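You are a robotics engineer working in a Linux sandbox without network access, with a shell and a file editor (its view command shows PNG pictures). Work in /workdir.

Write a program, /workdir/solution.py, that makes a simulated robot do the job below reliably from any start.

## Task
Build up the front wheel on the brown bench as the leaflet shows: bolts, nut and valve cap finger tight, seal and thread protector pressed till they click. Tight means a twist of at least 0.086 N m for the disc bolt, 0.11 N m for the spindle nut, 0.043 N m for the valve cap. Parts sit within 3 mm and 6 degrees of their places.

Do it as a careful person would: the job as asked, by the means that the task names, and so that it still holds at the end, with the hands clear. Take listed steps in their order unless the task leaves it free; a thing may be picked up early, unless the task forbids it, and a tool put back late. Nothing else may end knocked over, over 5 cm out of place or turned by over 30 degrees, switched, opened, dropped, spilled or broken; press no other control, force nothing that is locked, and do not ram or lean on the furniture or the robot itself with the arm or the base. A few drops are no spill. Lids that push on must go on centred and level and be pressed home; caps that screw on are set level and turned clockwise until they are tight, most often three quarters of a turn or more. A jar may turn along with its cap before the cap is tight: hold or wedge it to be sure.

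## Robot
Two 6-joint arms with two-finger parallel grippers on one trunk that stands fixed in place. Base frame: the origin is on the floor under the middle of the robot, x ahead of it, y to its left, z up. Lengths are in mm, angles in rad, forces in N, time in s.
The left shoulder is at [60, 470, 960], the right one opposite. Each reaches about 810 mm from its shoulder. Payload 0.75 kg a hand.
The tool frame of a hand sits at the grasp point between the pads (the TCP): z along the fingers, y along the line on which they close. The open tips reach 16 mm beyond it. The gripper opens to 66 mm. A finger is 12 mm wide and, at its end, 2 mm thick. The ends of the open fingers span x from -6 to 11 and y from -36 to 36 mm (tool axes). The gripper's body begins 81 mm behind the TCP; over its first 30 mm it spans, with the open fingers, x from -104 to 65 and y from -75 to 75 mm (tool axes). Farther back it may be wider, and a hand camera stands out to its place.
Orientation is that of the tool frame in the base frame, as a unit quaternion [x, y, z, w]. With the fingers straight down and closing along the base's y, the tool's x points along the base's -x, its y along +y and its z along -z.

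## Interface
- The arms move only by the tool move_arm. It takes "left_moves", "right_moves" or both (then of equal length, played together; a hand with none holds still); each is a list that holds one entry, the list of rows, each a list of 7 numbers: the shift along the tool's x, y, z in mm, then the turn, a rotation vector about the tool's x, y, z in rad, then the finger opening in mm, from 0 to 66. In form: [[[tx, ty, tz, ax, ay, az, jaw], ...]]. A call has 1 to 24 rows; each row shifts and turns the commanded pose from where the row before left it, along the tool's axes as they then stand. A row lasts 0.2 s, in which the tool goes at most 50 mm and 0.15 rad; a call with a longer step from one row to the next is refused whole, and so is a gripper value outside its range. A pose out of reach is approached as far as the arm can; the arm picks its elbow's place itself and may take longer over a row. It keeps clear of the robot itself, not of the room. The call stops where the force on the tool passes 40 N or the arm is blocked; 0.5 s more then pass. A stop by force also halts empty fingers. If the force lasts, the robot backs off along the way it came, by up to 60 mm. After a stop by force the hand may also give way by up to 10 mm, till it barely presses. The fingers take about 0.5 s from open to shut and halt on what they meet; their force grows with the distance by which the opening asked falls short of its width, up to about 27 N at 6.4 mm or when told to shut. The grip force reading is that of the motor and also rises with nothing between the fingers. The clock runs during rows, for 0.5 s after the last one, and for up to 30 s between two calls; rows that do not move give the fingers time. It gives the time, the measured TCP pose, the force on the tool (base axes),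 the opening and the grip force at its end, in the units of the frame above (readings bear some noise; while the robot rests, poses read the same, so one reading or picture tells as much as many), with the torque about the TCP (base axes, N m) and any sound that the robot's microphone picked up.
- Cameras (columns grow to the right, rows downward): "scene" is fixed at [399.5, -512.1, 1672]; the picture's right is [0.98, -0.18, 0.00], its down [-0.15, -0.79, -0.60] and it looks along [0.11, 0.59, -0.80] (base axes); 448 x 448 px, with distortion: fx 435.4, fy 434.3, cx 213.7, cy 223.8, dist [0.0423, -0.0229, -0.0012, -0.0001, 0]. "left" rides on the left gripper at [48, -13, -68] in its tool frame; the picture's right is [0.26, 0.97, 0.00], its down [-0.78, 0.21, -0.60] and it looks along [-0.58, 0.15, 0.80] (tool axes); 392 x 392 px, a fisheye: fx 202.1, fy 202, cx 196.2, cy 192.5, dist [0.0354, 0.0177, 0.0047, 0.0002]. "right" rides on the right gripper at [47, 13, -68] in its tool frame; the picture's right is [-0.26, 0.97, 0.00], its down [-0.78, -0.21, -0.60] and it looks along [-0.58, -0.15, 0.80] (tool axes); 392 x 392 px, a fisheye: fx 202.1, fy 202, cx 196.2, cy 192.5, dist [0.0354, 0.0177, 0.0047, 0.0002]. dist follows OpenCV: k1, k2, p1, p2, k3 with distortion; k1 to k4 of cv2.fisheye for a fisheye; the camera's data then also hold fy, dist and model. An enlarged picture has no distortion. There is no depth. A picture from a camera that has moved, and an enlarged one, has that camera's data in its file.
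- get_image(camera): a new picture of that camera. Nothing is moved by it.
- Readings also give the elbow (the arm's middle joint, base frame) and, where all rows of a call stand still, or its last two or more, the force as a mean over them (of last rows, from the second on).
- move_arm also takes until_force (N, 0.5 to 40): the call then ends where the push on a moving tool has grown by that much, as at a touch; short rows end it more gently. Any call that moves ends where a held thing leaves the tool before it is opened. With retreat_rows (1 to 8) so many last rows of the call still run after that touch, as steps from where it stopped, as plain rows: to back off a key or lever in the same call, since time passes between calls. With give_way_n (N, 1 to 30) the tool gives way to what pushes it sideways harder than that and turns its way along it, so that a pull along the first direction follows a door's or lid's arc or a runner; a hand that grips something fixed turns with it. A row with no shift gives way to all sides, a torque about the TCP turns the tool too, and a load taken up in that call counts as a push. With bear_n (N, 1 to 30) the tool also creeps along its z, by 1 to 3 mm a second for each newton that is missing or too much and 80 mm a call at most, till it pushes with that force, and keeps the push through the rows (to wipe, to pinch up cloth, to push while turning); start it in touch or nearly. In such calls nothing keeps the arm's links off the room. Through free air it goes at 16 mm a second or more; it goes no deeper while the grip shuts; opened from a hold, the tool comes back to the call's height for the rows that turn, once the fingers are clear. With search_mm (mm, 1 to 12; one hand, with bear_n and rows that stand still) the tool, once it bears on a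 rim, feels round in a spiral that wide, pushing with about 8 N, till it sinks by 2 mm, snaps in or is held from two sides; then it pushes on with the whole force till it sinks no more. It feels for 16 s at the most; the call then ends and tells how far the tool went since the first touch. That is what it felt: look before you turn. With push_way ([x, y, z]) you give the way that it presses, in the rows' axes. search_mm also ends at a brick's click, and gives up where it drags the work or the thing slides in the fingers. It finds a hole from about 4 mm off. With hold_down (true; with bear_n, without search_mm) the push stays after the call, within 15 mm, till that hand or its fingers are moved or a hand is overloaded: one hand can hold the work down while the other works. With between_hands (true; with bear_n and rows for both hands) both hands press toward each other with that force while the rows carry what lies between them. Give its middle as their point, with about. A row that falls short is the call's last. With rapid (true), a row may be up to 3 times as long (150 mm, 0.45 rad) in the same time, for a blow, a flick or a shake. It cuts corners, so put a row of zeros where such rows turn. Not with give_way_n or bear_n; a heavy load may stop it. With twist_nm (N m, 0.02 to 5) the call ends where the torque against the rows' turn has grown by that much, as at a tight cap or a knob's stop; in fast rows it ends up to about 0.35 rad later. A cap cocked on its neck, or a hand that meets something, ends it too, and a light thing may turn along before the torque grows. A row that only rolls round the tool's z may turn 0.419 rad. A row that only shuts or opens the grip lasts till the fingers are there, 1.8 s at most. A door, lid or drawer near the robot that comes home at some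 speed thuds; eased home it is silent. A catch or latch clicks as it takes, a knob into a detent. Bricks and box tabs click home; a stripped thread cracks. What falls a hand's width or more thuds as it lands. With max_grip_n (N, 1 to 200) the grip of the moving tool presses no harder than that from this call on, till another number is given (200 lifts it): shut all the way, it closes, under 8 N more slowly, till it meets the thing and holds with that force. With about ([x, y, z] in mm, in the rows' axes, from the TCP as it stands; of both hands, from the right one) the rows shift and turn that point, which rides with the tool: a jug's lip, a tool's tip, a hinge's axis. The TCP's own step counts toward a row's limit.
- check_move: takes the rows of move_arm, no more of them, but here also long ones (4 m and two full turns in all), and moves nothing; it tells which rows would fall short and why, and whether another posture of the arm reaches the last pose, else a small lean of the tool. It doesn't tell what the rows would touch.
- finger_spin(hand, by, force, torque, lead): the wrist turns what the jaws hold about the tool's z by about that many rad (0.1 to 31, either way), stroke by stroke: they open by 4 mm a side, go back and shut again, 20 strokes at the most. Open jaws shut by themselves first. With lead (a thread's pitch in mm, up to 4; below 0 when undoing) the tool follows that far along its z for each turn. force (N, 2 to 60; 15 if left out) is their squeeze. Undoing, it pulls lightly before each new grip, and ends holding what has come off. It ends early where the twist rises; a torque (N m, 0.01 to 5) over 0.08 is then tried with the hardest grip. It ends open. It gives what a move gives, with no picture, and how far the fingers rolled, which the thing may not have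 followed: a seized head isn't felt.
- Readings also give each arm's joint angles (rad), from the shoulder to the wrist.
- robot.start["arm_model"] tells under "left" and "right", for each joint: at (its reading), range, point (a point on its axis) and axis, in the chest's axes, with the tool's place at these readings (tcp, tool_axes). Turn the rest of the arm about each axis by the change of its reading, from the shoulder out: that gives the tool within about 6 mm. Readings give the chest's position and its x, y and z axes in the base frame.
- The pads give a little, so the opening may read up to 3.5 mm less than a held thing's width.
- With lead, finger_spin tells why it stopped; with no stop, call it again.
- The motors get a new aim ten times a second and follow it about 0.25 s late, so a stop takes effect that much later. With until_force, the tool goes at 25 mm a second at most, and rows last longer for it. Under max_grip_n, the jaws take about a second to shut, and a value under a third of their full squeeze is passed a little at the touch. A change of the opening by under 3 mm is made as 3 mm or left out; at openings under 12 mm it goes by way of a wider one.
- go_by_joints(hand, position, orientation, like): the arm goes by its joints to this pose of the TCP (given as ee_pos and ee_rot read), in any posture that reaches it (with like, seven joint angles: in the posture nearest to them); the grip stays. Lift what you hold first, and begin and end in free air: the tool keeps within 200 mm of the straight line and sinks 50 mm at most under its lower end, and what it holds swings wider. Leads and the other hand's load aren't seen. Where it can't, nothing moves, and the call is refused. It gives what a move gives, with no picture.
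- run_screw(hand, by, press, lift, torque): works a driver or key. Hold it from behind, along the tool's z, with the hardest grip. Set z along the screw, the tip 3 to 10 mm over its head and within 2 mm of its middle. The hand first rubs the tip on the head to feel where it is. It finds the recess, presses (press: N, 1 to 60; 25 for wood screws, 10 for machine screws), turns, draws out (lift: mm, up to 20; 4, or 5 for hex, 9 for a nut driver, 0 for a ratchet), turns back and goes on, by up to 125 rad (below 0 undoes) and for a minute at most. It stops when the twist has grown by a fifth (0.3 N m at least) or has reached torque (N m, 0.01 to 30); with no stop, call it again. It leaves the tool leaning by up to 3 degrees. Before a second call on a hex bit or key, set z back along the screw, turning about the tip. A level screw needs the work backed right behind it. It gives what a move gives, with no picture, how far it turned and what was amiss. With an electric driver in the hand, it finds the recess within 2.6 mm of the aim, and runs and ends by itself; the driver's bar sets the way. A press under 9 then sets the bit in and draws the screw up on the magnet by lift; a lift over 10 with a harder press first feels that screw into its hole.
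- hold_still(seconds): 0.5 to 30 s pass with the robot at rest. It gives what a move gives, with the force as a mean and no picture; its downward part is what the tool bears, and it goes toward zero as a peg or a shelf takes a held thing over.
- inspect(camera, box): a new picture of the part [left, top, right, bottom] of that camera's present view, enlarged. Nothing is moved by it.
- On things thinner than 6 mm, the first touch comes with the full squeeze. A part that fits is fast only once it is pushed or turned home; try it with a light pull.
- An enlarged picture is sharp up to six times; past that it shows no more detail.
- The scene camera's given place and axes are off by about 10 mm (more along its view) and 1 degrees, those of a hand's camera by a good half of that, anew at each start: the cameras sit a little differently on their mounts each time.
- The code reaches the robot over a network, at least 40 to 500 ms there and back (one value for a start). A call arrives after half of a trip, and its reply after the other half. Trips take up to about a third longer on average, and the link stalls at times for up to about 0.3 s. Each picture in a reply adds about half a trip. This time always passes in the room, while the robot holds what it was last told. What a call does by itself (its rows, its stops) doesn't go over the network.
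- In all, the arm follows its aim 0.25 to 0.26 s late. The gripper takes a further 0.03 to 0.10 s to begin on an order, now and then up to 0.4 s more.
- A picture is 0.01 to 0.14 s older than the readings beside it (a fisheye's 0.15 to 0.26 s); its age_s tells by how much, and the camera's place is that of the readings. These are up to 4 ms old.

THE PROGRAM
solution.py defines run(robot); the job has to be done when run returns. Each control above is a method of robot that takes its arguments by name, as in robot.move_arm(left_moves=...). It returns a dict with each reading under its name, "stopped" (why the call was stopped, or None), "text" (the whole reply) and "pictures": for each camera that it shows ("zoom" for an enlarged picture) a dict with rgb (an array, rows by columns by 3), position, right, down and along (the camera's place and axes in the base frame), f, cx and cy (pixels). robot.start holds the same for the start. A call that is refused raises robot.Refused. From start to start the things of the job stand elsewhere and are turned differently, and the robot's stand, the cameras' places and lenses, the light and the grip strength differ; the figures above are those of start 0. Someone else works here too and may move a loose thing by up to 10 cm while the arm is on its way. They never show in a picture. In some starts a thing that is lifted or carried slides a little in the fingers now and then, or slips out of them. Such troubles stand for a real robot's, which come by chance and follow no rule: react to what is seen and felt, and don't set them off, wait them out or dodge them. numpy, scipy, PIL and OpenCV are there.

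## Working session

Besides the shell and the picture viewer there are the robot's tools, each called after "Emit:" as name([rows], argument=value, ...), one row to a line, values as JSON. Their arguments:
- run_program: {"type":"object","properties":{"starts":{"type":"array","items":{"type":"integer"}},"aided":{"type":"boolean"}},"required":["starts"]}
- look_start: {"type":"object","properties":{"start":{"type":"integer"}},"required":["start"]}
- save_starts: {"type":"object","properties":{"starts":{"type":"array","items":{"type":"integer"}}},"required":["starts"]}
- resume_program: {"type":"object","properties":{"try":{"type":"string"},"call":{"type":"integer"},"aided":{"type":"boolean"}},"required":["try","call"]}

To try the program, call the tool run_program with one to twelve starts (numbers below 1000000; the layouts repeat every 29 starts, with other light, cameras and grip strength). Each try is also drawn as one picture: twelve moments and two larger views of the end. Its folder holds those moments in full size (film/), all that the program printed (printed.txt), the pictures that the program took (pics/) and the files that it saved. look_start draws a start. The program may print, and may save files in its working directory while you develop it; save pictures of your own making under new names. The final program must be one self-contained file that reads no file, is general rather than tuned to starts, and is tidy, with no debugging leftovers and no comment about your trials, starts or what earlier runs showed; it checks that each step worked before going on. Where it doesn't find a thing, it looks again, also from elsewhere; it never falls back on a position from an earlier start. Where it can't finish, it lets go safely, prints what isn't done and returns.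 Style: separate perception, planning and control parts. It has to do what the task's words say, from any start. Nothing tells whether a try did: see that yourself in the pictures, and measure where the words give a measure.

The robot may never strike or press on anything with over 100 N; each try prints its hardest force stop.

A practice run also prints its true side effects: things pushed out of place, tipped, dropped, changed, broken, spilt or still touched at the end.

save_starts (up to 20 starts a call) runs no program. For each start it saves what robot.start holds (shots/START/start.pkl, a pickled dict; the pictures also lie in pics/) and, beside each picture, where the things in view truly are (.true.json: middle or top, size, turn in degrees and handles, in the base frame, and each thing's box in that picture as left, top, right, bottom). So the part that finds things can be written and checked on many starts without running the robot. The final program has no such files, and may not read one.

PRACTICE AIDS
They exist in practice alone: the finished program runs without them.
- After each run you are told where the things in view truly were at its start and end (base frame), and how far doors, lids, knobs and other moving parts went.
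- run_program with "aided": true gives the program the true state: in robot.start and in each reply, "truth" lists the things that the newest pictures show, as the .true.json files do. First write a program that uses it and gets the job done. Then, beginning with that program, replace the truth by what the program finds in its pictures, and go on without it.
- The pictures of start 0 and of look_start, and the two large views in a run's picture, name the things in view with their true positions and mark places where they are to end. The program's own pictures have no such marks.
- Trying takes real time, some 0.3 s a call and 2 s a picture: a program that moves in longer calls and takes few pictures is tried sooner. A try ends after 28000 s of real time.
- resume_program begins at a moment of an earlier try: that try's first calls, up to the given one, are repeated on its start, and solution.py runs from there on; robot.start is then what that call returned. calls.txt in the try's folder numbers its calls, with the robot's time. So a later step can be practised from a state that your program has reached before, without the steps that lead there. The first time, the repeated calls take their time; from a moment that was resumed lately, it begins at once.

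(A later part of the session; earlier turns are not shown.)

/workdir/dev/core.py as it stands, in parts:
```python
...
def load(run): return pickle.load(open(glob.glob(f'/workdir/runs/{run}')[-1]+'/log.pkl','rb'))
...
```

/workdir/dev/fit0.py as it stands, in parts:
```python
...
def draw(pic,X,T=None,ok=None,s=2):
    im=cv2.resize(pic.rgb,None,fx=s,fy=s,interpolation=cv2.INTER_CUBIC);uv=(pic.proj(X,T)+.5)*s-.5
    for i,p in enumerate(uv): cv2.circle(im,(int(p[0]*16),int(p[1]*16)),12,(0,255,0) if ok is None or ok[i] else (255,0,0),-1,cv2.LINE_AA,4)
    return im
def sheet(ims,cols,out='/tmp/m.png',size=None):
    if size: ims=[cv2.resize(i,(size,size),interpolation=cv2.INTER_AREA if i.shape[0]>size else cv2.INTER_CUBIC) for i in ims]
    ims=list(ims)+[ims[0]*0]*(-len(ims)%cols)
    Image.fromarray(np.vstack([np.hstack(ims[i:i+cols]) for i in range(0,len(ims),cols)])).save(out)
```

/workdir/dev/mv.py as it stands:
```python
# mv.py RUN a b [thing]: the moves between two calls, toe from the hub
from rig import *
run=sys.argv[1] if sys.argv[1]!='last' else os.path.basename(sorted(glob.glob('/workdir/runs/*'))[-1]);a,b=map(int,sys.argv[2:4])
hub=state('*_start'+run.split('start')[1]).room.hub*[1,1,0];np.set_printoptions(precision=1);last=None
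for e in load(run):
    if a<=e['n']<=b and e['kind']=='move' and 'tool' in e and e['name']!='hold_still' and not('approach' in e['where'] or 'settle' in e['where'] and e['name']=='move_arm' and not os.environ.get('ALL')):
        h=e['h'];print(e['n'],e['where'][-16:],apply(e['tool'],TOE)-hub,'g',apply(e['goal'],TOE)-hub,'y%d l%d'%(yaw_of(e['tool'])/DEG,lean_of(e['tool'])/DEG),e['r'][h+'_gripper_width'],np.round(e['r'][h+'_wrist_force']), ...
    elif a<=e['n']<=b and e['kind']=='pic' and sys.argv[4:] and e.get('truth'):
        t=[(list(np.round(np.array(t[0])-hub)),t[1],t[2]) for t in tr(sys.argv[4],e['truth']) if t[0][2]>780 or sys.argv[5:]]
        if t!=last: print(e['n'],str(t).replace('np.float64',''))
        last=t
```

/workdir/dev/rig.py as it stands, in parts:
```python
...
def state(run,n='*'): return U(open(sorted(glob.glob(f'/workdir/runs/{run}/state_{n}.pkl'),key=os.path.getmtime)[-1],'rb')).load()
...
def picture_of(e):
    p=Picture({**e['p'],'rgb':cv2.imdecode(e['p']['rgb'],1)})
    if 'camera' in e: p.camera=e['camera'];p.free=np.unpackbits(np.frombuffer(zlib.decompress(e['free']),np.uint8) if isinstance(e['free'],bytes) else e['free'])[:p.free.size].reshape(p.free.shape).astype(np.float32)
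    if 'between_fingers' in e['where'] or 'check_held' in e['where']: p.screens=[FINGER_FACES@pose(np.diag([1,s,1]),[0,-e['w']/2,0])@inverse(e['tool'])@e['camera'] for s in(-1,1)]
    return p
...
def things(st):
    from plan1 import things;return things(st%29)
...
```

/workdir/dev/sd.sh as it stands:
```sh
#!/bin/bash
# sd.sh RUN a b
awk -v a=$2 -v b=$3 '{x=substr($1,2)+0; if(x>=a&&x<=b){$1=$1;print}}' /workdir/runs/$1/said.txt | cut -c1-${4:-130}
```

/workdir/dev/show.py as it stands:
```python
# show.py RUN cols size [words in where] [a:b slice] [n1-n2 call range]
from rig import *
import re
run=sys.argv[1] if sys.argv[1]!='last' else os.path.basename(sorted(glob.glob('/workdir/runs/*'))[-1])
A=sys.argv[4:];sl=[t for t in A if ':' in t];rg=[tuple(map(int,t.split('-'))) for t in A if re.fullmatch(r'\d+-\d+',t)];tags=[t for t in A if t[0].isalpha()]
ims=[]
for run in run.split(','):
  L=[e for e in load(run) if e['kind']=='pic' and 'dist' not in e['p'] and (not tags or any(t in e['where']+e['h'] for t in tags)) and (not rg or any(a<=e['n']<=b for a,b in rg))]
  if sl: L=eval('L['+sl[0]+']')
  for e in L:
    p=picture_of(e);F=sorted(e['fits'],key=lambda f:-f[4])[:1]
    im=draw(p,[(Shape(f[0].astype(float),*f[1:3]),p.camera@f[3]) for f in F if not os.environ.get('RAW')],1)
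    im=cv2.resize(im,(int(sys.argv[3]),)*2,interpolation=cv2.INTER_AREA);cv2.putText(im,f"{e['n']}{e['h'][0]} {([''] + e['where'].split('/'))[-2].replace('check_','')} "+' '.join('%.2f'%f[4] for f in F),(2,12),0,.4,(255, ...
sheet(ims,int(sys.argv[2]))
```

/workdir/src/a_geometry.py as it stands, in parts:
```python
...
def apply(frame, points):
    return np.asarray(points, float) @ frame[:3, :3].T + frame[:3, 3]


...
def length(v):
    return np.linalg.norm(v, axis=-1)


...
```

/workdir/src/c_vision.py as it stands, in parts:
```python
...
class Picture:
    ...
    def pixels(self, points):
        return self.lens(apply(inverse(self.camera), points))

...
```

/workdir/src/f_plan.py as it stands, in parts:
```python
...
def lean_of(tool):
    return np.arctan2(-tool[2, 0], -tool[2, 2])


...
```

```bash
cd /workdir/dev; python3 - <<'EOF'
import re,glob
for st in (15,17,9,21,26):
    out=''
    for l in open(f'/workdir/runs/060_start{st}/said.txt'):
        w=l.replace('[',' ').replace(']',' ').split()
        if w[2]=='stroke': out+=f'\n{st} l{float(w[3]):.0f} {float(w[4])-float(w[5]):.0f}d {"B" if w[6]!="None" else ""} t{w[1]}: '
        if w[2]=='height' and w[4] in('bolt','cap') : out+=f' {float(w[5])-850:.1f}({w[10][1:]})'
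        if w[2]=='grip': g=float(w[3])
        if w[2]=='end' : out+='.' if abs(float(w[3])-g)<.6 or (g>20 and float(w[3])<11.4) else 's' if float(w[3])>9 else 'x'
        if w[2]=='missed': out+='m'
        if w[2]=='TROUBLE' and 'tight' in l: break
        if w[2]=='cp' and int(w[3])>5: out+=' t'+w[1]
    print(out,end='')
EOF
echo; ./sd.sh 060_start15 800 860 | grep -v grip | cut -d' ' -f3- | tr -d '[]' | awk '{$1=$1};1' | head -14; ALL=1 python3 mv.py 060_start2 538 553 | cut -c1-125 | grep -v rest; python3 mv.py 060_start29 297 340 | cut -c1-110 | head -8; ./sd.sh 060_start29 300 340 70 | head
```

```text
15 l40 48d B t927s:  11.2(.98)........ 9.5(.98)........ 7.9(.98)........ 6.1(.98)........ 4.4(.00)........ 3.8(.94) t1374s
15 l35 42d  t1466s:  11.5(.96)..ssssss. 9.8(.96)..sssssss 7.6(.98).sss.ss.s 6.5(.00)sssssss.. 4.6(.00).sss..... 3.8(.96) t1738s
15 l35 108d  t1826s:  9.3(.38)mm
17 l55 48d B t1283s:  12.2(.94)........ 10.4(.89)........ 8.6(.92)........ 7.2(.91)........ 5.2(.91)........ 4.6(.87) t1773s
17 l55 39d  t1865s:  11.5(.98)ssss.sssss 9.9(.96)..ss.sss.s 8.3(.96).ss.ss.s.s 6.8(.91)sssss.ssss 4.8(.92).ss.ss...s 3.9(.94) t2247s
17 l50 90d  t2341s:  12.3(.89).... 11.0(.98).... 9.8(.00).... 8.3(.96).... 7.1(.94)...s 5.9(.85)..s. 5.0(.87).sss 4.9(.79)ssss 4.5(.83) t2707s
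9 l15 39d  t1032s:  11.3(.96)...s.s.s.s 10.2(.00).s.s.s.s.s 9.2(.98).s...s.s.s 8.2(.00).s.s.s.ss. 7.0(.00)..s.s.s... 6.1(.00)...s.s.s.s 5.0(.00).s.s.s.s.. 4.0(.98).......s.s 4.0(.98)ssssssssss 4.0(.00) t1576s
9 l30 69d  t1633s:  11.4(.98)...... 10.1(.92)...... 9.1(.00)...... 7.6(.00)...... 6.8(.98)...... 5.5(.87).....s 3.9(.91)s..sss 4.3(.89)...... 4.3(.90) t2058s
9 l15 120d  t2110s:  10.9(.00)... 10.1(.00)... 9.3(.00)... 7.6(.00)... 6.6(.00)... 5.1(.00)... 3.8(.00)s.. 3.3(.00)... 3.5(.00) t2388s
9 l5 120d  t2550s:  11.3(.00)... 9.8(.00)... 8.6(.00)... 7.1(.98)... 6.2(.00)... 4.8(.00)... 3.4(.00)... 3.5(.00)... 3.1(.00) t2835s t2892s t2949s
9 l10 120d  t3132s: ..................ss...s t3433s
9 l10 150d  t3482s:  21.5(.94)... 20.7(.94)... 19.5(.94)... 19.3(.91)... 19.3(.94) t3637s t3700s
21 l5 81d  t1006s:  11.0(.00).ssss 9.7(.98)sssss 9.1(.00)sssss 7.6(.98)sssss 6.4(.00)sssss 5.5(.00)sssss 5.2(.00)sssss 3.9(.00)..xxsss 3.8(.00).ssss 3.3(.00) t1444s
21 l5 120d  t1535s:  10.9(.98)... 10.0(.00)... 8.5(.00)... 7.5(.00)... 6.0(.00)... 4.4(.00)... 3.6(.00)... 3.7(.98)... 3.6(.98) t1806s
21 l5 120d  t1889s:  11.7(.00)... 10.3(.98)... 9.2(.00)... 7.6(.00)... 6.2(.98)... 5.0(.00)... 4.0(.00)... 3.7(.00)... 3.9(.00) t2145s
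21 l5 120d  t2226s:  11.0(.96)... 9.8(.98)... 8.5(.96)... 7.4(.00)... 6.2(.00)... 5.1(.00)... 3.7(.00)... 3.6(.00)... 3.3(.96) t2487s t2542s t2583s
21 l20 120d  t2689s: ..................ssss
26 l10 66d  t1116s:  11.2(.98)...... 10.2(.00)...... 8.7(.98)...... 7.6(.98)...... 6.1(.98)...... 5.0(.96)...... 3.7(.98)...... 3.7(.98)...... 3.6(.00) t1540s
26 l5 117d  t1706s:  10.6(.49)mmmm
end 10.80 -1.37 2.21 -0.81 -47.78 -26.3 9.1 2.7 0.05
end 10.80 -0.44 1.73 -1.05 -47.67 -26. 7.9 1.7 0.09
end 10.80 -0.81 2.35 -1.12 -47.98 -20.6 8.2 4.1 0.08
height disc bolt 856.08 1.66 0.15 854.61 11.58 0.98 1.00 (857.0, -48.0)
end 10.80 -1.23 2.61 -0.83 -47.69 -25.2 9.4 3.3 0.07
end 10.80 -1.13 2.21 -0.66 -47.69 -24.8 8.2 1.3 0.11
end 10.80 -1.59 2.52 -1.63 -47.75 -25.5 9.3 0.6 0.06
end 10.80 -1.02 2.37 -0.88 -47.62 -25.1 8.7 2. 0.12
end 10.80 -1.06 2.42 -0.59 -47.78 -26.2 8.8 3.3 0.08
end 10.80 -1.18 2.41 -1. -48.04 -26.7 9.1 2.4 0.05
end 10.80 -0.92 1.81 -0.42 -47.93 -21.8 7.1 1.1 0.06
end 10.80 -1.21 2.31 -0.25 -47.93 -23.6 7.8 1.3 0.08
height disc bolt 854.37 1.37 0.21 853.18 9.97 1.00 1.00 (855.0, -168.0)
end 10.80 -0.78 1.83 -1.36 -47.65 -25.7 8.8 1. 0.09
539 /bring/rise/move [-135.3  445.5  932.5] g [-133.8  446.2  933.7] y76 l8 24.3 [  3.   1. -15.]  
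540 /set_down/travel [-124.1  449.9  917.6] g [-102.3  455.7  801.6] y81 l15 24.3 [ 3.  0. -1.]  
541 /set_down/travel [-101.6  456.4  802.6] g [-102.3  455.7  801.6] y81 l14 24.3 [-20.  -6.  -2.]  
544 down/settle/move [-98.7 456.9 796.7] g [-102.3  455.7  794.6] y81 l15 24.3 [-2. -1. -2.]  
545 down/settle/move [-101.4  456.3  792.8] g [-102.3  455.7  794.6] y81 l14 24.3 [ 6.  3. -3.]  
546 down/settle/move [-106.   454.8  751.4] g [-102.3  455.7  752.6] y81 l14 24.3 [-7. -2.  0.]  
547 down/settle/move [-104.4  455.4  750.5] g [-102.3  455.7  752.6] y81 l14 24.3 [-20.  -7.  -0.]  
548 down/settle/move [-102.1  455.9  751.2] g [-102.3  455.7  752.6] y81 l15 24.3 [-7. -2. -2.]  
549 ng/set_down/move [-98.8 456.8 750.2] g [-102.3  455.7  746.6] y81 l15 24.3 [-0. -0.  0.]  
550 ng/set_down/move [-99.4 456.4 747.8] g [-102.3  455.7  746.6] y80 l15 24.3 [-2.  0.  0.]  
551 ng/set_down/grip [-99.4 456.6 747.9] g [-102.3  455.7  746.6] y81 l15 31.4 [-11.  -4.   3.]  
552 ng/set_down/move [-91.8 447.6 769. ] g [-93.1 447.7 768.5] y81 l14 31.4 [-0.  1. -8.]  
553 t_down/rise/move [-92.9 447.6 924.5] g [-93.1 447.7 923.5] y81 l15 31.4 [ 1. -0. -7.]  
297 fetch/fetch/take [-294.2 -346.   865.9] g [-292.9 -346.1  866. ] y-61 l44 17.8 [ 4. -8. -8.]  
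298 art/enter/travel [  0.4   4.8 968.3] g [ -0.   0. 970.] y-23 l44 17.8 [ 28. -11.   2.]  
303 art/enter/settle [  1.2  -1.  960.6] g [  1.4   0.4 961.1] y-24 l44 17.8 [-22.   9.  -3.]  
305 art/enter/settle [  1.8   0.1 960.7] g [  1.4   0.4 961.1] y-24 l44 17.8 [-21.   9.  -2.]  
306 p_on/start/enter [ -2.2   2.4 954.9] g [  1.4   0.4 961.1] y-24 l43 17.8 [ 28. -13.   1.]  
307 p_on/start/enter [  2.2  -0.2 957.7] g [  1.4   0.4 954.1] y-23 l44 17.8 [-6.  3.  2.]  
308 p_on/start/enter [ -3.    3.6 954.7] g [  1.4   0.4 954.1] y-24 l43 17.8 [ 9. -5. -3.]  
309 p_on/start/enter [  1.2   0.9 956.6] g [  0.8   0.7 954.1] y-23 l44 17.8 [-20.  10.  -2.]  
[300 333s] hold distance tube 17.80 [-0.66 -0.67 -1.12 0.33 -0.58 -0. 
[307 340s] try [0. 0. 0.] [ 1.21 -0.86 0.57]
[309 342s] try [-0.64 0.28 -0. ] [-0.06 0.69 -0.54]
[311 344s] try [-0.28 -0.64 -0. ] [ 0.72 -0.33 -0.54]
[313 345s] try [ 0.28 0.64 -0. ] [ 0.61 1.09 -0.68]
[315 347s] try [ 0.64 -0.28 -0. ] [ 1.29 0.53 -0.6 ]
[318 349s] hold distance tube 17.40 [ 1.59 0.49 2.32 -0.28 -3.49 0.02]
[318 349s] in [ 4.84 -1.16 1.28]
[321 353s] hold distance tube 17.40 [ 2.55 0.17 -0.65 0.07 -1.09 -0. ]
[326 358s] try [0. 0. 0.] [0.57 0.17 0.64]
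```

```bash
cd /workdir/dev; for r in "060_start15 843 876" "060_start17 1268 1304"; do ./sd.sh $r | grep " end" | tr -d '[]' | awk '{printf "%s(%s,%s) ",$NF,$5,$6}'; echo; done; python3 - <<'EOF'
from rig import *
np.set_printoptions(precision=1)
for run,a,b in(('060_start2',526,540),('060_start13',660,700),('060_start13',780,793)):
    hub=state(run).room.hub*[1,1,0]
    for e in load(run):
        if a<=e['n']<=b and e['kind']=='move' and 'tool' in e and (e['r']['stopped'] or b==793): print(e['n'],e['where'][-12:],np.round(apply(e['tool'],TOE)-hub),'l%d'%(lean_of(e['tool'])/DEG),'q2 %.2f'%e['q'][2],e['r']['left_gripper_width'],np.round(e['r']['left_wrist_force']),(e['r']['stopped'] or '')[8:18],len(e['args'].get('left_moves',[[]])[0]))
EOF
python3 mv.py 060_start29 297 340 tube | grep '\[(' ; python3 show.py 060_start29 4 260 298-340
```

```text
0.09(-0.78,1.83) 0.08(-1.04,2.1) 0.11(-0.9,2.21) 0.23(-1.45,2.37) 0.23(-0.39,1.32) 0.20(-0.74,1.59) 0.21(-1.13,2.24) 0.21(-1.09,1.93) 
0.19(-0.38,-0.32) 0.29(-1.11,0.56) 0.28(-0.98,0.28) 0.20(-0.91,0.23) 0.24(-0.27,-0.3) 
531 _down/travel [-110.  455.  784.] l13 q2 1.09 24.3 [-7. -2. -2.] in row 3 ( 24
533 _down/travel [-118.  452.  785.] l12 q2 1.10 24.3 [ 3.  1. -3.] in row 3 ( 24
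535 _down/travel [-125.  449.  789.] l10 q2 1.11 24.3 [-5. -2. -3.] in row 4 ( 24
537 _down/travel [-134.  446.  801.] l9 q2 1.13 24.3 [ 0. -0. -2.] in row 4 ( 24
667 bring/settle [ 43. 407. 746.] l19 q2 1.37 32.8 [3. 1. 2.] (left hand 0
669 bring/settle [ 41. 409. 746.] l19 q2 1.37 32.8 [-1.  0.  2.] (left hand 0
671 bring/settle [ 40. 408. 746.] l19 q2 1.38 32.7 [5. 0. 1.] (left hand 0
673 bring/settle [ 44. 407. 746.] l20 q2 1.37 32.7 [-4. -1.  2.] (left hand 0
675 bring/settle [ 43. 408. 746.] l19 q2 1.37 32.8 [ 3. -0.  1.] (left hand 0
677 bring/settle [ 40. 408. 746.] l19 q2 1.38 32.7 [6. 2. 1.] (left hand 0
681 g/shift/move [ 38. 404. 745.] l18 q2 1.37 23.1 [-2. -0. -0.] in row 7 ( 10
683 _down/travel [ 31. 403. 746.] l15 q2 1.38 23.2 [-1.  0. -1.] in row 4 ( 24
685 ng/rise/move [ 24. 401. 746.] l13 q2 1.38 23.1 [ 4.  0. -1.] in row 4 ( 24
687 ng/rise/move [ 17. 398. 749.] l11 q2 1.38 23.0 [ 2.  1. -0.] in row 5 ( 24
689 ng/rise/move [  6. 395. 751.] l7 q2 1.37 23.0 [ 1.  0. -2.] in row 6 ( 24
692 _down/travel [  0. 395. 986.] l6 q2 1.06 13.1 [-0.  0. -2.] in row 7 ( 24
694 _down/travel [  37.  404. 1060.] l16 q2 0.67 13.0 [-23.  -5. -16.] in row 16  24
696 _down/travel [  36.  405. 1059.] l16 q2 0.70 13.0 [-21.  -4. -15.] in row 8 ( 24
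698 _down/travel [  37.  404. 1058.] l16 q2 0.69 13.0 [-22.  -4. -15.] in row 8 ( 24
780 bring/settle [-47. 425. 749.] l24 q2 1.02 33.0 [-16.   1.   4.]  0
781 bring/settle [-50. 425. 753.] l24 q2 1.03 33.3 [ 22.  -2. -10.]  1
782 bring/settle [-49. 425. 749.] l25 q2 1.03 32.6 [-18.   1.   7.]  0
783 t/bring/grip [-48. 425. 749.] l24 q2 1.02 24.2 [-16.   2.   6.]  1
784 g/shift/move [-54. 425. 750.] l24 q2 1.03 24.1 [-3.  0. -2.] in row 4 ( 9
785 ft/move/rest [-54. 425. 750.] l24 q2 1.03 24.1 [16. -2. -9.]  0
786 _down/travel [-62. 426. 750.] l23 q2 1.05 23.6 [ 7. -1. -1.] in row 3 ( 24
787 /travel/rest [-62. 426. 750.] l23 q2 1.05 23.6 [-4.  0. -9.]  0
788 _down/travel [-74. 427. 754.] l22 q2 1.07 20.4 [-6.  0.  4.] in row 3 ( 24
789 /travel/rest [-74. 427. 754.] l22 q2 1.08 20.2 [16. -2. -8.]  0
790 _down/travel [ -92.  427. 1031.] l22 q2 0.81 12.9 [  1.  -1. -12.]  24
791 _down/travel [  -7.   55. 1046.] l27 q2 0.63 12.7 [-6.  4. -7.] in row 24  24
792 /travel/rest [  -7.   56. 1042.] l27 q2 0.65 12.7 [ -7.   4. -12.]  0
793 _down/travel [ 15.  42. 928.] l29 q2 0.95 12.7 [ 0. -1. -0.]  7
300 [([(-0.0), (0.0), (951.0)], 58.0, 0)]
318 [([(6.0), (-5.0), (941.0)], 50.0, 5)]
321 [([(3.0), (-3.0), (951.0)], 51.0, 4)]
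337 [([(5.0), (-7.0), (940.0)], 48.0, 3)]
340 [([(1.0), (-5.0), (952.0)], 48.0, 2)]
```

View /tmp/m.png

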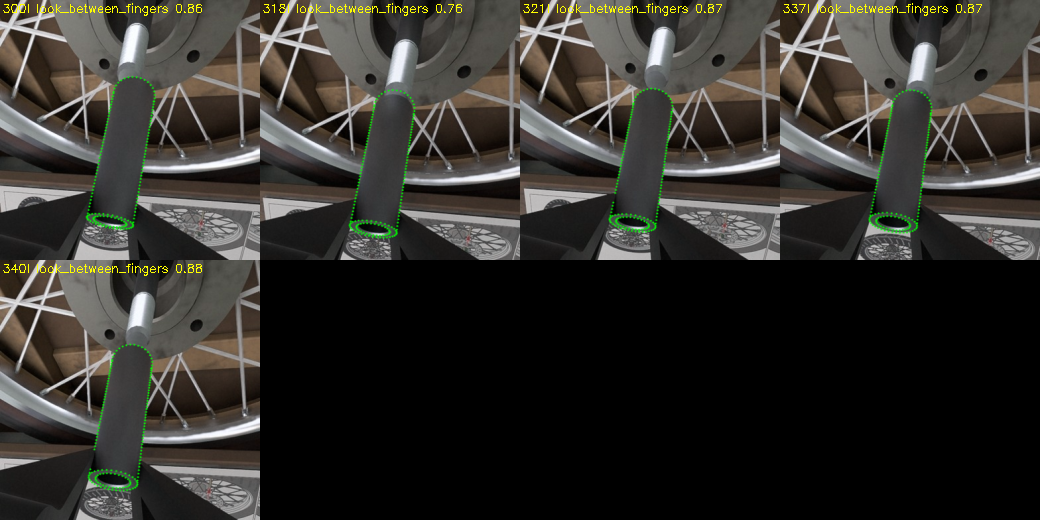

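```bash
cd /workdir/dev; python3 - <<'EOF'
from rig import *
ims=[]
for run,rs in(('060_start2',[(520,528)]),('060_start13',[(655,662),(774,779)])):
    for e in load(run):
        if e['kind']=='pic' and any(a<=e['n']<=b for a,b in rs) and 'disc' in e['where']: ims.append(draw(picture_of(e),[],1,str(e['n'])))
for run,X,n0 in(('060_start2',[554,793,775],0),('060_start13',[730,570,750],600)):
    c=[]
    for e in load(run):
        if e['kind']=='pic' and 'scan/look' in e['where'] and e['n']>n0:
            p=picture_of(e);c.append((length(p.pixels(np.array(X,float))-196),e['n'],draw(p,[],1,str(e['n']))))
    ims+=[x[2] for x in sorted(c,key=lambda x:x[0])[:1]]
a=np.array(Image.open('/workdir/shots/2/pics/000_scene.png').convert('RGB'));ims.append(cv2.resize(a[0:224,80:304],(392,392)))
sheet(ims,3,'/tmp/m.png',340)
EOF
```

```text
(no output)
```

View /tmp/m.png

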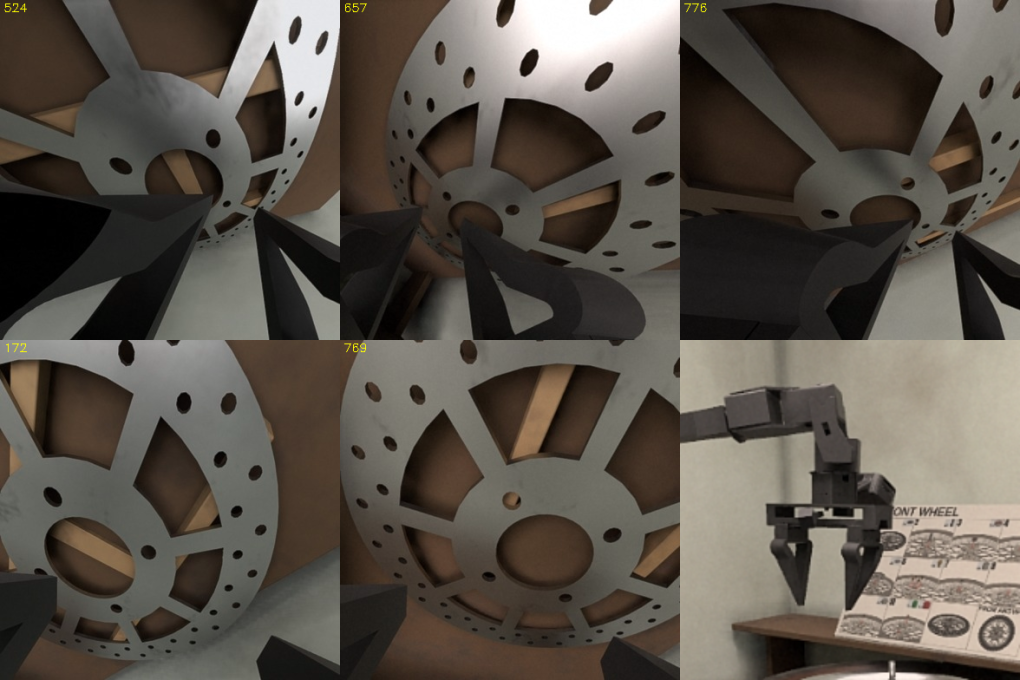

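```bash
cd /workdir/dev; cat ed.py; grep -h "hold dust" ../runs/060*/said.txt | awk '{printf "%s ",$6}'; echo; grep -n "^def \|^import\|^from\|^class\|^[A-Z]* =" ../src/a_geometry.py | cut -d: -f2- | tr '\n' ';'; python3 - <<'EOF'
from rig import *
print([(p.place) for p in state('060_start17',592).parts if p.kind is BOLT])
for st in(10,16,17,25): print(st,[(t['centre'],t['yaw'],{k:v for k,v in t.items() if k in('axis','size')}) for n,t in things(st) if t.get('tilt',0)>5 and 'bolt' in t['name']])
print([t for n,t in things(0) if 'rest' in t['name'] or 'peg' in t['name'] or 'block' in t['name']])
EOF
```

```text
import re
def sub(f,a,b,n=1):
    f='/workdir/src/'+f if '/' not in f else f
    s=open(f).read(); assert a in s,(f,a); open(f,'w').write(s.replace(a,b,n))
def put(f,text,after=None,cls=None):
    """replaces (or inserts after `after`) the def/class that text starts with; text='name' deletes"""
    f='/workdir/src/'+f;s=open(f).read();text=text.strip('\n')
    m=re.match(r'( *)(?:def|class) (\w+)',text);name=m.group(2) if m else text
    o=s.index('class '+cls) if cls else 0
    def span(name):
        m=re.compile(r'^( *)(?:def|class) '+name+r'\b',re.M).search(s,o)
        if not m: return None
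        e=re.compile(r'\n+(?= {0,%d}[^ \n)])|\n*\Z'%len(m.group(1))).search(s,m.end());return m.start(),e.start(),e.end()
    sp=span(name)
    if not m: s=s[:sp[0]].rstrip('\n')+s[sp[1]:]
    elif sp: s=s[:sp[0]]+text+s[sp[1]:]
    else: sp=span(after);s=s[:sp[1]]+('\n\n' if m.group(1) else '\n\n\n')+text+s[sp[1]:]
    open(f,'w').write(s)
30.60 30.40 35.20 28.50 34.50 30.60 30.10 34.60 30.40 30.40 35.00 30.40 28.70 34.60 30.40 34.60 30.40 34.90 30.40 30.70 35.60 30.30 30.30 29.90 35.00 31.00 35.00 
from dataclasses import dataclass, field;from functools import lru_cache, partial;from itertools import product, takewhile;import cv2;import numpy as np;from scipy.spatial.transform import Rotation;DEG = np.pi / 180;SIXTHS = np.arange(6) * 60 * DEG;UP = np.array([0.0, 0.0, 1.0]);def rot_x(a):;def rot_y(a):;def rot_z(a):;def from_rotvec(v):;def to_rotvec(rot):;def pose(rot=np.eye(3), at=(0, 0, 0)):;def inverse(frame):;def apply(frame, points):;def shifted(frame, by):;def turned(frame, rot, about):;def nudged(frame, twist):;def twist_between(a, b):;def adjoint(frame):;def length(v):;def unit(v):;def heading(v):;def level(angle):;def wrap(angle, period=2 * np.pi):;def tilt_of(frame):;def tool_axes(yaw, lean=0.0):;class Linkage:;[array([ 594.94, -209.9 ,  746.  ]), array([ 515.54, -216.7 ,  746.  ]), array([ 555.14, -213.5 ,  746.  ]), array([491.54, 426.1 , 746.  ])]
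10 [([467.0, -252.0, 749.0], 4.0, {'size': [16.0, 16.0, 24.0]})]
16 [([461.0, -211.0, 749.0], -44.0, {'size': [16.0, 16.0, 24.0]})]
17 [([416.0, -213.0, 749.0], -142.0, {'size': [16.0, 16.0, 24.0]})]
25 [([351.0, -120.0, 749.0], 27.0, {'size': [16.0, 16.0, 24.0]})]
[]
```

```bash
cd /workdir; wc -l src/*.py; cat src/b_parts.py src/c_wshapes.py
```

```text
   158 src/a_geometry.py
    20 src/b_parts.py
   303 src/c_vision.py
   114 src/c_wshapes.py
   123 src/d_calib.py
   234 src/e_sight.py
   476 src/f_plan.py
   221 src/g_arm.py
   161 src/h_handling.py
   225 src/i_shop.py
   375 src/j_steps.py
    49 src/k_main.py
  2459 total
# =====================================================================================
# The workplace and the kit (heights over the floor; all else is measured from the spindle)
# =====================================================================================

BENCH, BEARING_TOP, FLANGE, SPIGOT, SPINDLE_TOP = 740.0, 862.0, 865.0, 869.0, 910.0
BOLT_HOLES = np.array([(28, -28, 0), (28, 28, 0), (-28, -28, 0), (-28, 28, 0)], float)
VALVE = np.array([-171.4, -15.0, 877.2 - FLANGE])
DISC_THICKNESS = 3.5
DISC_TOP = FLANGE + DISC_THICKNESS

# Points of the hand, in the tool's frame.
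TIP = np.array([3.0, 0.0, 16.2])      # between the middles of the fingertips
TOE = np.array([10.7, 0.0, 17.3])     # between those of their corners that a lean brings lowest
PAD = np.array([4.4, 0.0, 11.0])      # where the axis of a held part passes
LENS = np.array([48.0, 0.0, -70.0])   # about where the camera is
SHOULDERS = {"left": (60, 470, 960), "right": (60, -470, 960)}
CAMERA_MOUNTS = {"left": pose(from_rotvec([-0.5434, -0.4183, 1.2642]), [48.3, -12.4, -70.2]),
                 "right": pose(from_rotvec([-0.4478, -0.5824, 1.7592]), [48.0, 12.6, -67.5])}


def disc_shape():
    """The disc's upper face, without its bolt holes."""
    shape = ring(28.65, 0, count=48) + ring(109.85, 0, count=48)
    for spoke in np.arange(8) * 45 * DEG:
        shape += arc(54.9, spoke + 10 * DEG, spoke + 35 * DEG)
        shape += arc(82.5, spoke + 8 * DEG, spoke + 37 * DEG)
        for side in (-5.95, 5.95):
            shape += line(rot_z(spoke) @ [57, side, 0], rot_z(spoke) @ [80, side, 0], 4)
    return shape


def fingers_shape(opening):
    """The outline of the fingertips as the camera sees it, in the tool's frame."""
    corners = np.array([[7.83, 0.22, 16.47], [-1.89, 0.02, 16.1], [7.9, 1.75, 16.45],
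                        [-12.41, 2.87, -13.8], [13.08, 12.26, -8.8]]) + [0, opening / 2, 0]
    return sum((line(*corners[ends] * [1, side, 1]) for side in (-1, 1)
                for ends in ([0, 1], [2, 4], [1, 3])), Shape())


DISC_SHAPE = sum((ring(4.2, 0, hole, 12) for hole in BOLT_HOLES), disc_shape())
HUB_SHAPE = sum((ring(3.55, 0, hole, 14) for hole in BOLT_HOLES),
                ring(50, 0, count=80) + ring(5, 45, count=24) + wall(6, 8, 44) + solid(6, -20, 8)
                + solid(28.5, 0, 4))
SPINDLE_SHAPE = ring(5, 45, count=24) + wall(6, 8, 44)


@dataclass(frozen=True, eq=False)
class Kind:
    """A small part. Its frame is in the middle of its underside, with any flats facing along y."""
    name: str
    shape: Shape
    width: float
    height: float
    toe: float              # height at which the fingers end when they hold it
    flats: bool = False
    squeeze: float = 0.0    # the opening that is asked for to hold it
    underside: Shape = field(default_factory=Shape)     # what shows only once it is lifted


TUBE = Kind("distance tube", ring(9.5, 60) + ring(6.8, 60) + wall(9.35, 0, 60) + ring(9.4, 0),
            19, 60, 46)
BEARING = Kind("ball bearing", ring(6.1, 12) + ring(9.5, 12) + ring(15.5, 12) + ring(17.8, 12),
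               37, 12, 4, underside=ring(18.5, 0.7) + wall(18.5, 0.7, 11.5))
SEAL = Kind("dust seal", ring(17.4, 7.8) + ring(11.7, 7.8) + ring(18.3, 7.2) + ring(18.3, 1)
            + solid(18.3, 1, 7.2), 36.6, 7.8, 1.3, squeeze=29)
BOLT = Kind("disc bolt", hexagon(12, 24) + ring(8.3, 15.3) + solid(6.5, 15.3, 24),
            12, 24, 16.5, flats=True,
            underside=wall(4, 1, 14) + ring(8.3, 14) + solid(8.3, 14, 15.3))
COLLAR = Kind("short collar", ring(10.1, 21.5) + ring(6.4, 21.5) + wall(10.5, 0, 21.5)
              + ring(10.5, 0), 21, 21.5, 10)
WASHER = Kind("washer", ring(13, 2.5) + ring(6.4, 2.5), 26, 2.5, -4)
NUT = Kind("spindle nut", hexagon(19, 10) + ring(6.2, 10), 19, 10, 1.8, flats=True,
           underside=sum((line(corner, corner + 10 * UP) for corner in 11 * level(SIXTHS)),
                         hexagon(19, 0.2) + solid(9.4, 0.2, 10)))
CAP = Kind("valve cap", ring(4, 15.2) + wall(6, 0, 13.2) + ring(6, 0), 12, 15.2, 4)
PROTECTOR = Kind("thread protector", ring(6, 16) + wall(9.6, 0, 12.9) + ring(9.6, 0), 19.2, 16, 4)
STEM = Kind("valve", ring(3, 15) + wall(3.8, 0, 14.2), 7.6, 15, 0)

# How high the underside of each part is once it's home.
SEATS = {TUBE: 790, BEARING: 850, SEAL: 862, BOLT: 854.5, COLLAR: 862, WASHER: 884, NUT: 886.7,
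         CAP: 868.8, PROTECTOR: 900}


@dataclass(frozen=True)
class Thread:
    catch: float            # height of the part's underside where the thread takes it
    pitch: float
    toe: float              # height on the part at which the fingers end when they turn it
    pinch: float            # opening asked: the fingers slip at two to three times the twist needed


THREADS = {BOLT: Thread(862, 1.25, 15.8, 4), NUT: Thread(894, 1.25, 2.8, 15),
           CAP: Thread(871, 0.8, 4.5, 7)}


@dataclass(frozen=True)
class Signs:
    """What gives a kind of part away on the bench."""
    rings: tuple            # radii of the edges round its top
    patch: float            # radius at which its top has the tint
    hue: float = None       # from 0 for red through yellow to green; None for grey
    count: int = 1
    rest: float = 0.0       # how high over the bench its holder keeps it


KIT = {TUBE: Signs((6.8, 9.3), 8), BEARING: Signs((9.5, 15.5, 18), 12.5, 16 * DEG),
       SEAL: Signs((11.4, 18.2), 15), BOLT: Signs((6.3,), 3, 75 * DEG, count=4, rest=6),
       COLLAR: Signs((6.4, 10.1), 8.2), WASHER: Signs((6.4, 13), 10, rest=14),
       NUT: Signs((6.2, 10), 7.8), CAP: Signs((6,), 2, 150 * DEG),
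       PROTECTOR: Signs((9.6,), 4, 3 * DEG)}
DISC_REST = BENCH + 19.75       # the disc's upper face as it lies on its rest


@dataclass(eq=False)
class Part:
    """One of the things of a kind, with its pose as last seen."""
    kind: Kind
    pose: np.ndarray
    landmark: object = None
    stand: object = None    # what it is set in or on, if not the bench

    @property
    def place(self):
        return self.pose[:3, 3]

    @property
    def middle(self):
        return apply(self.pose, self.kind.height / 2 * UP)

    @property
    def top(self):
        return apply(self.pose, self.kind.height * UP)
```

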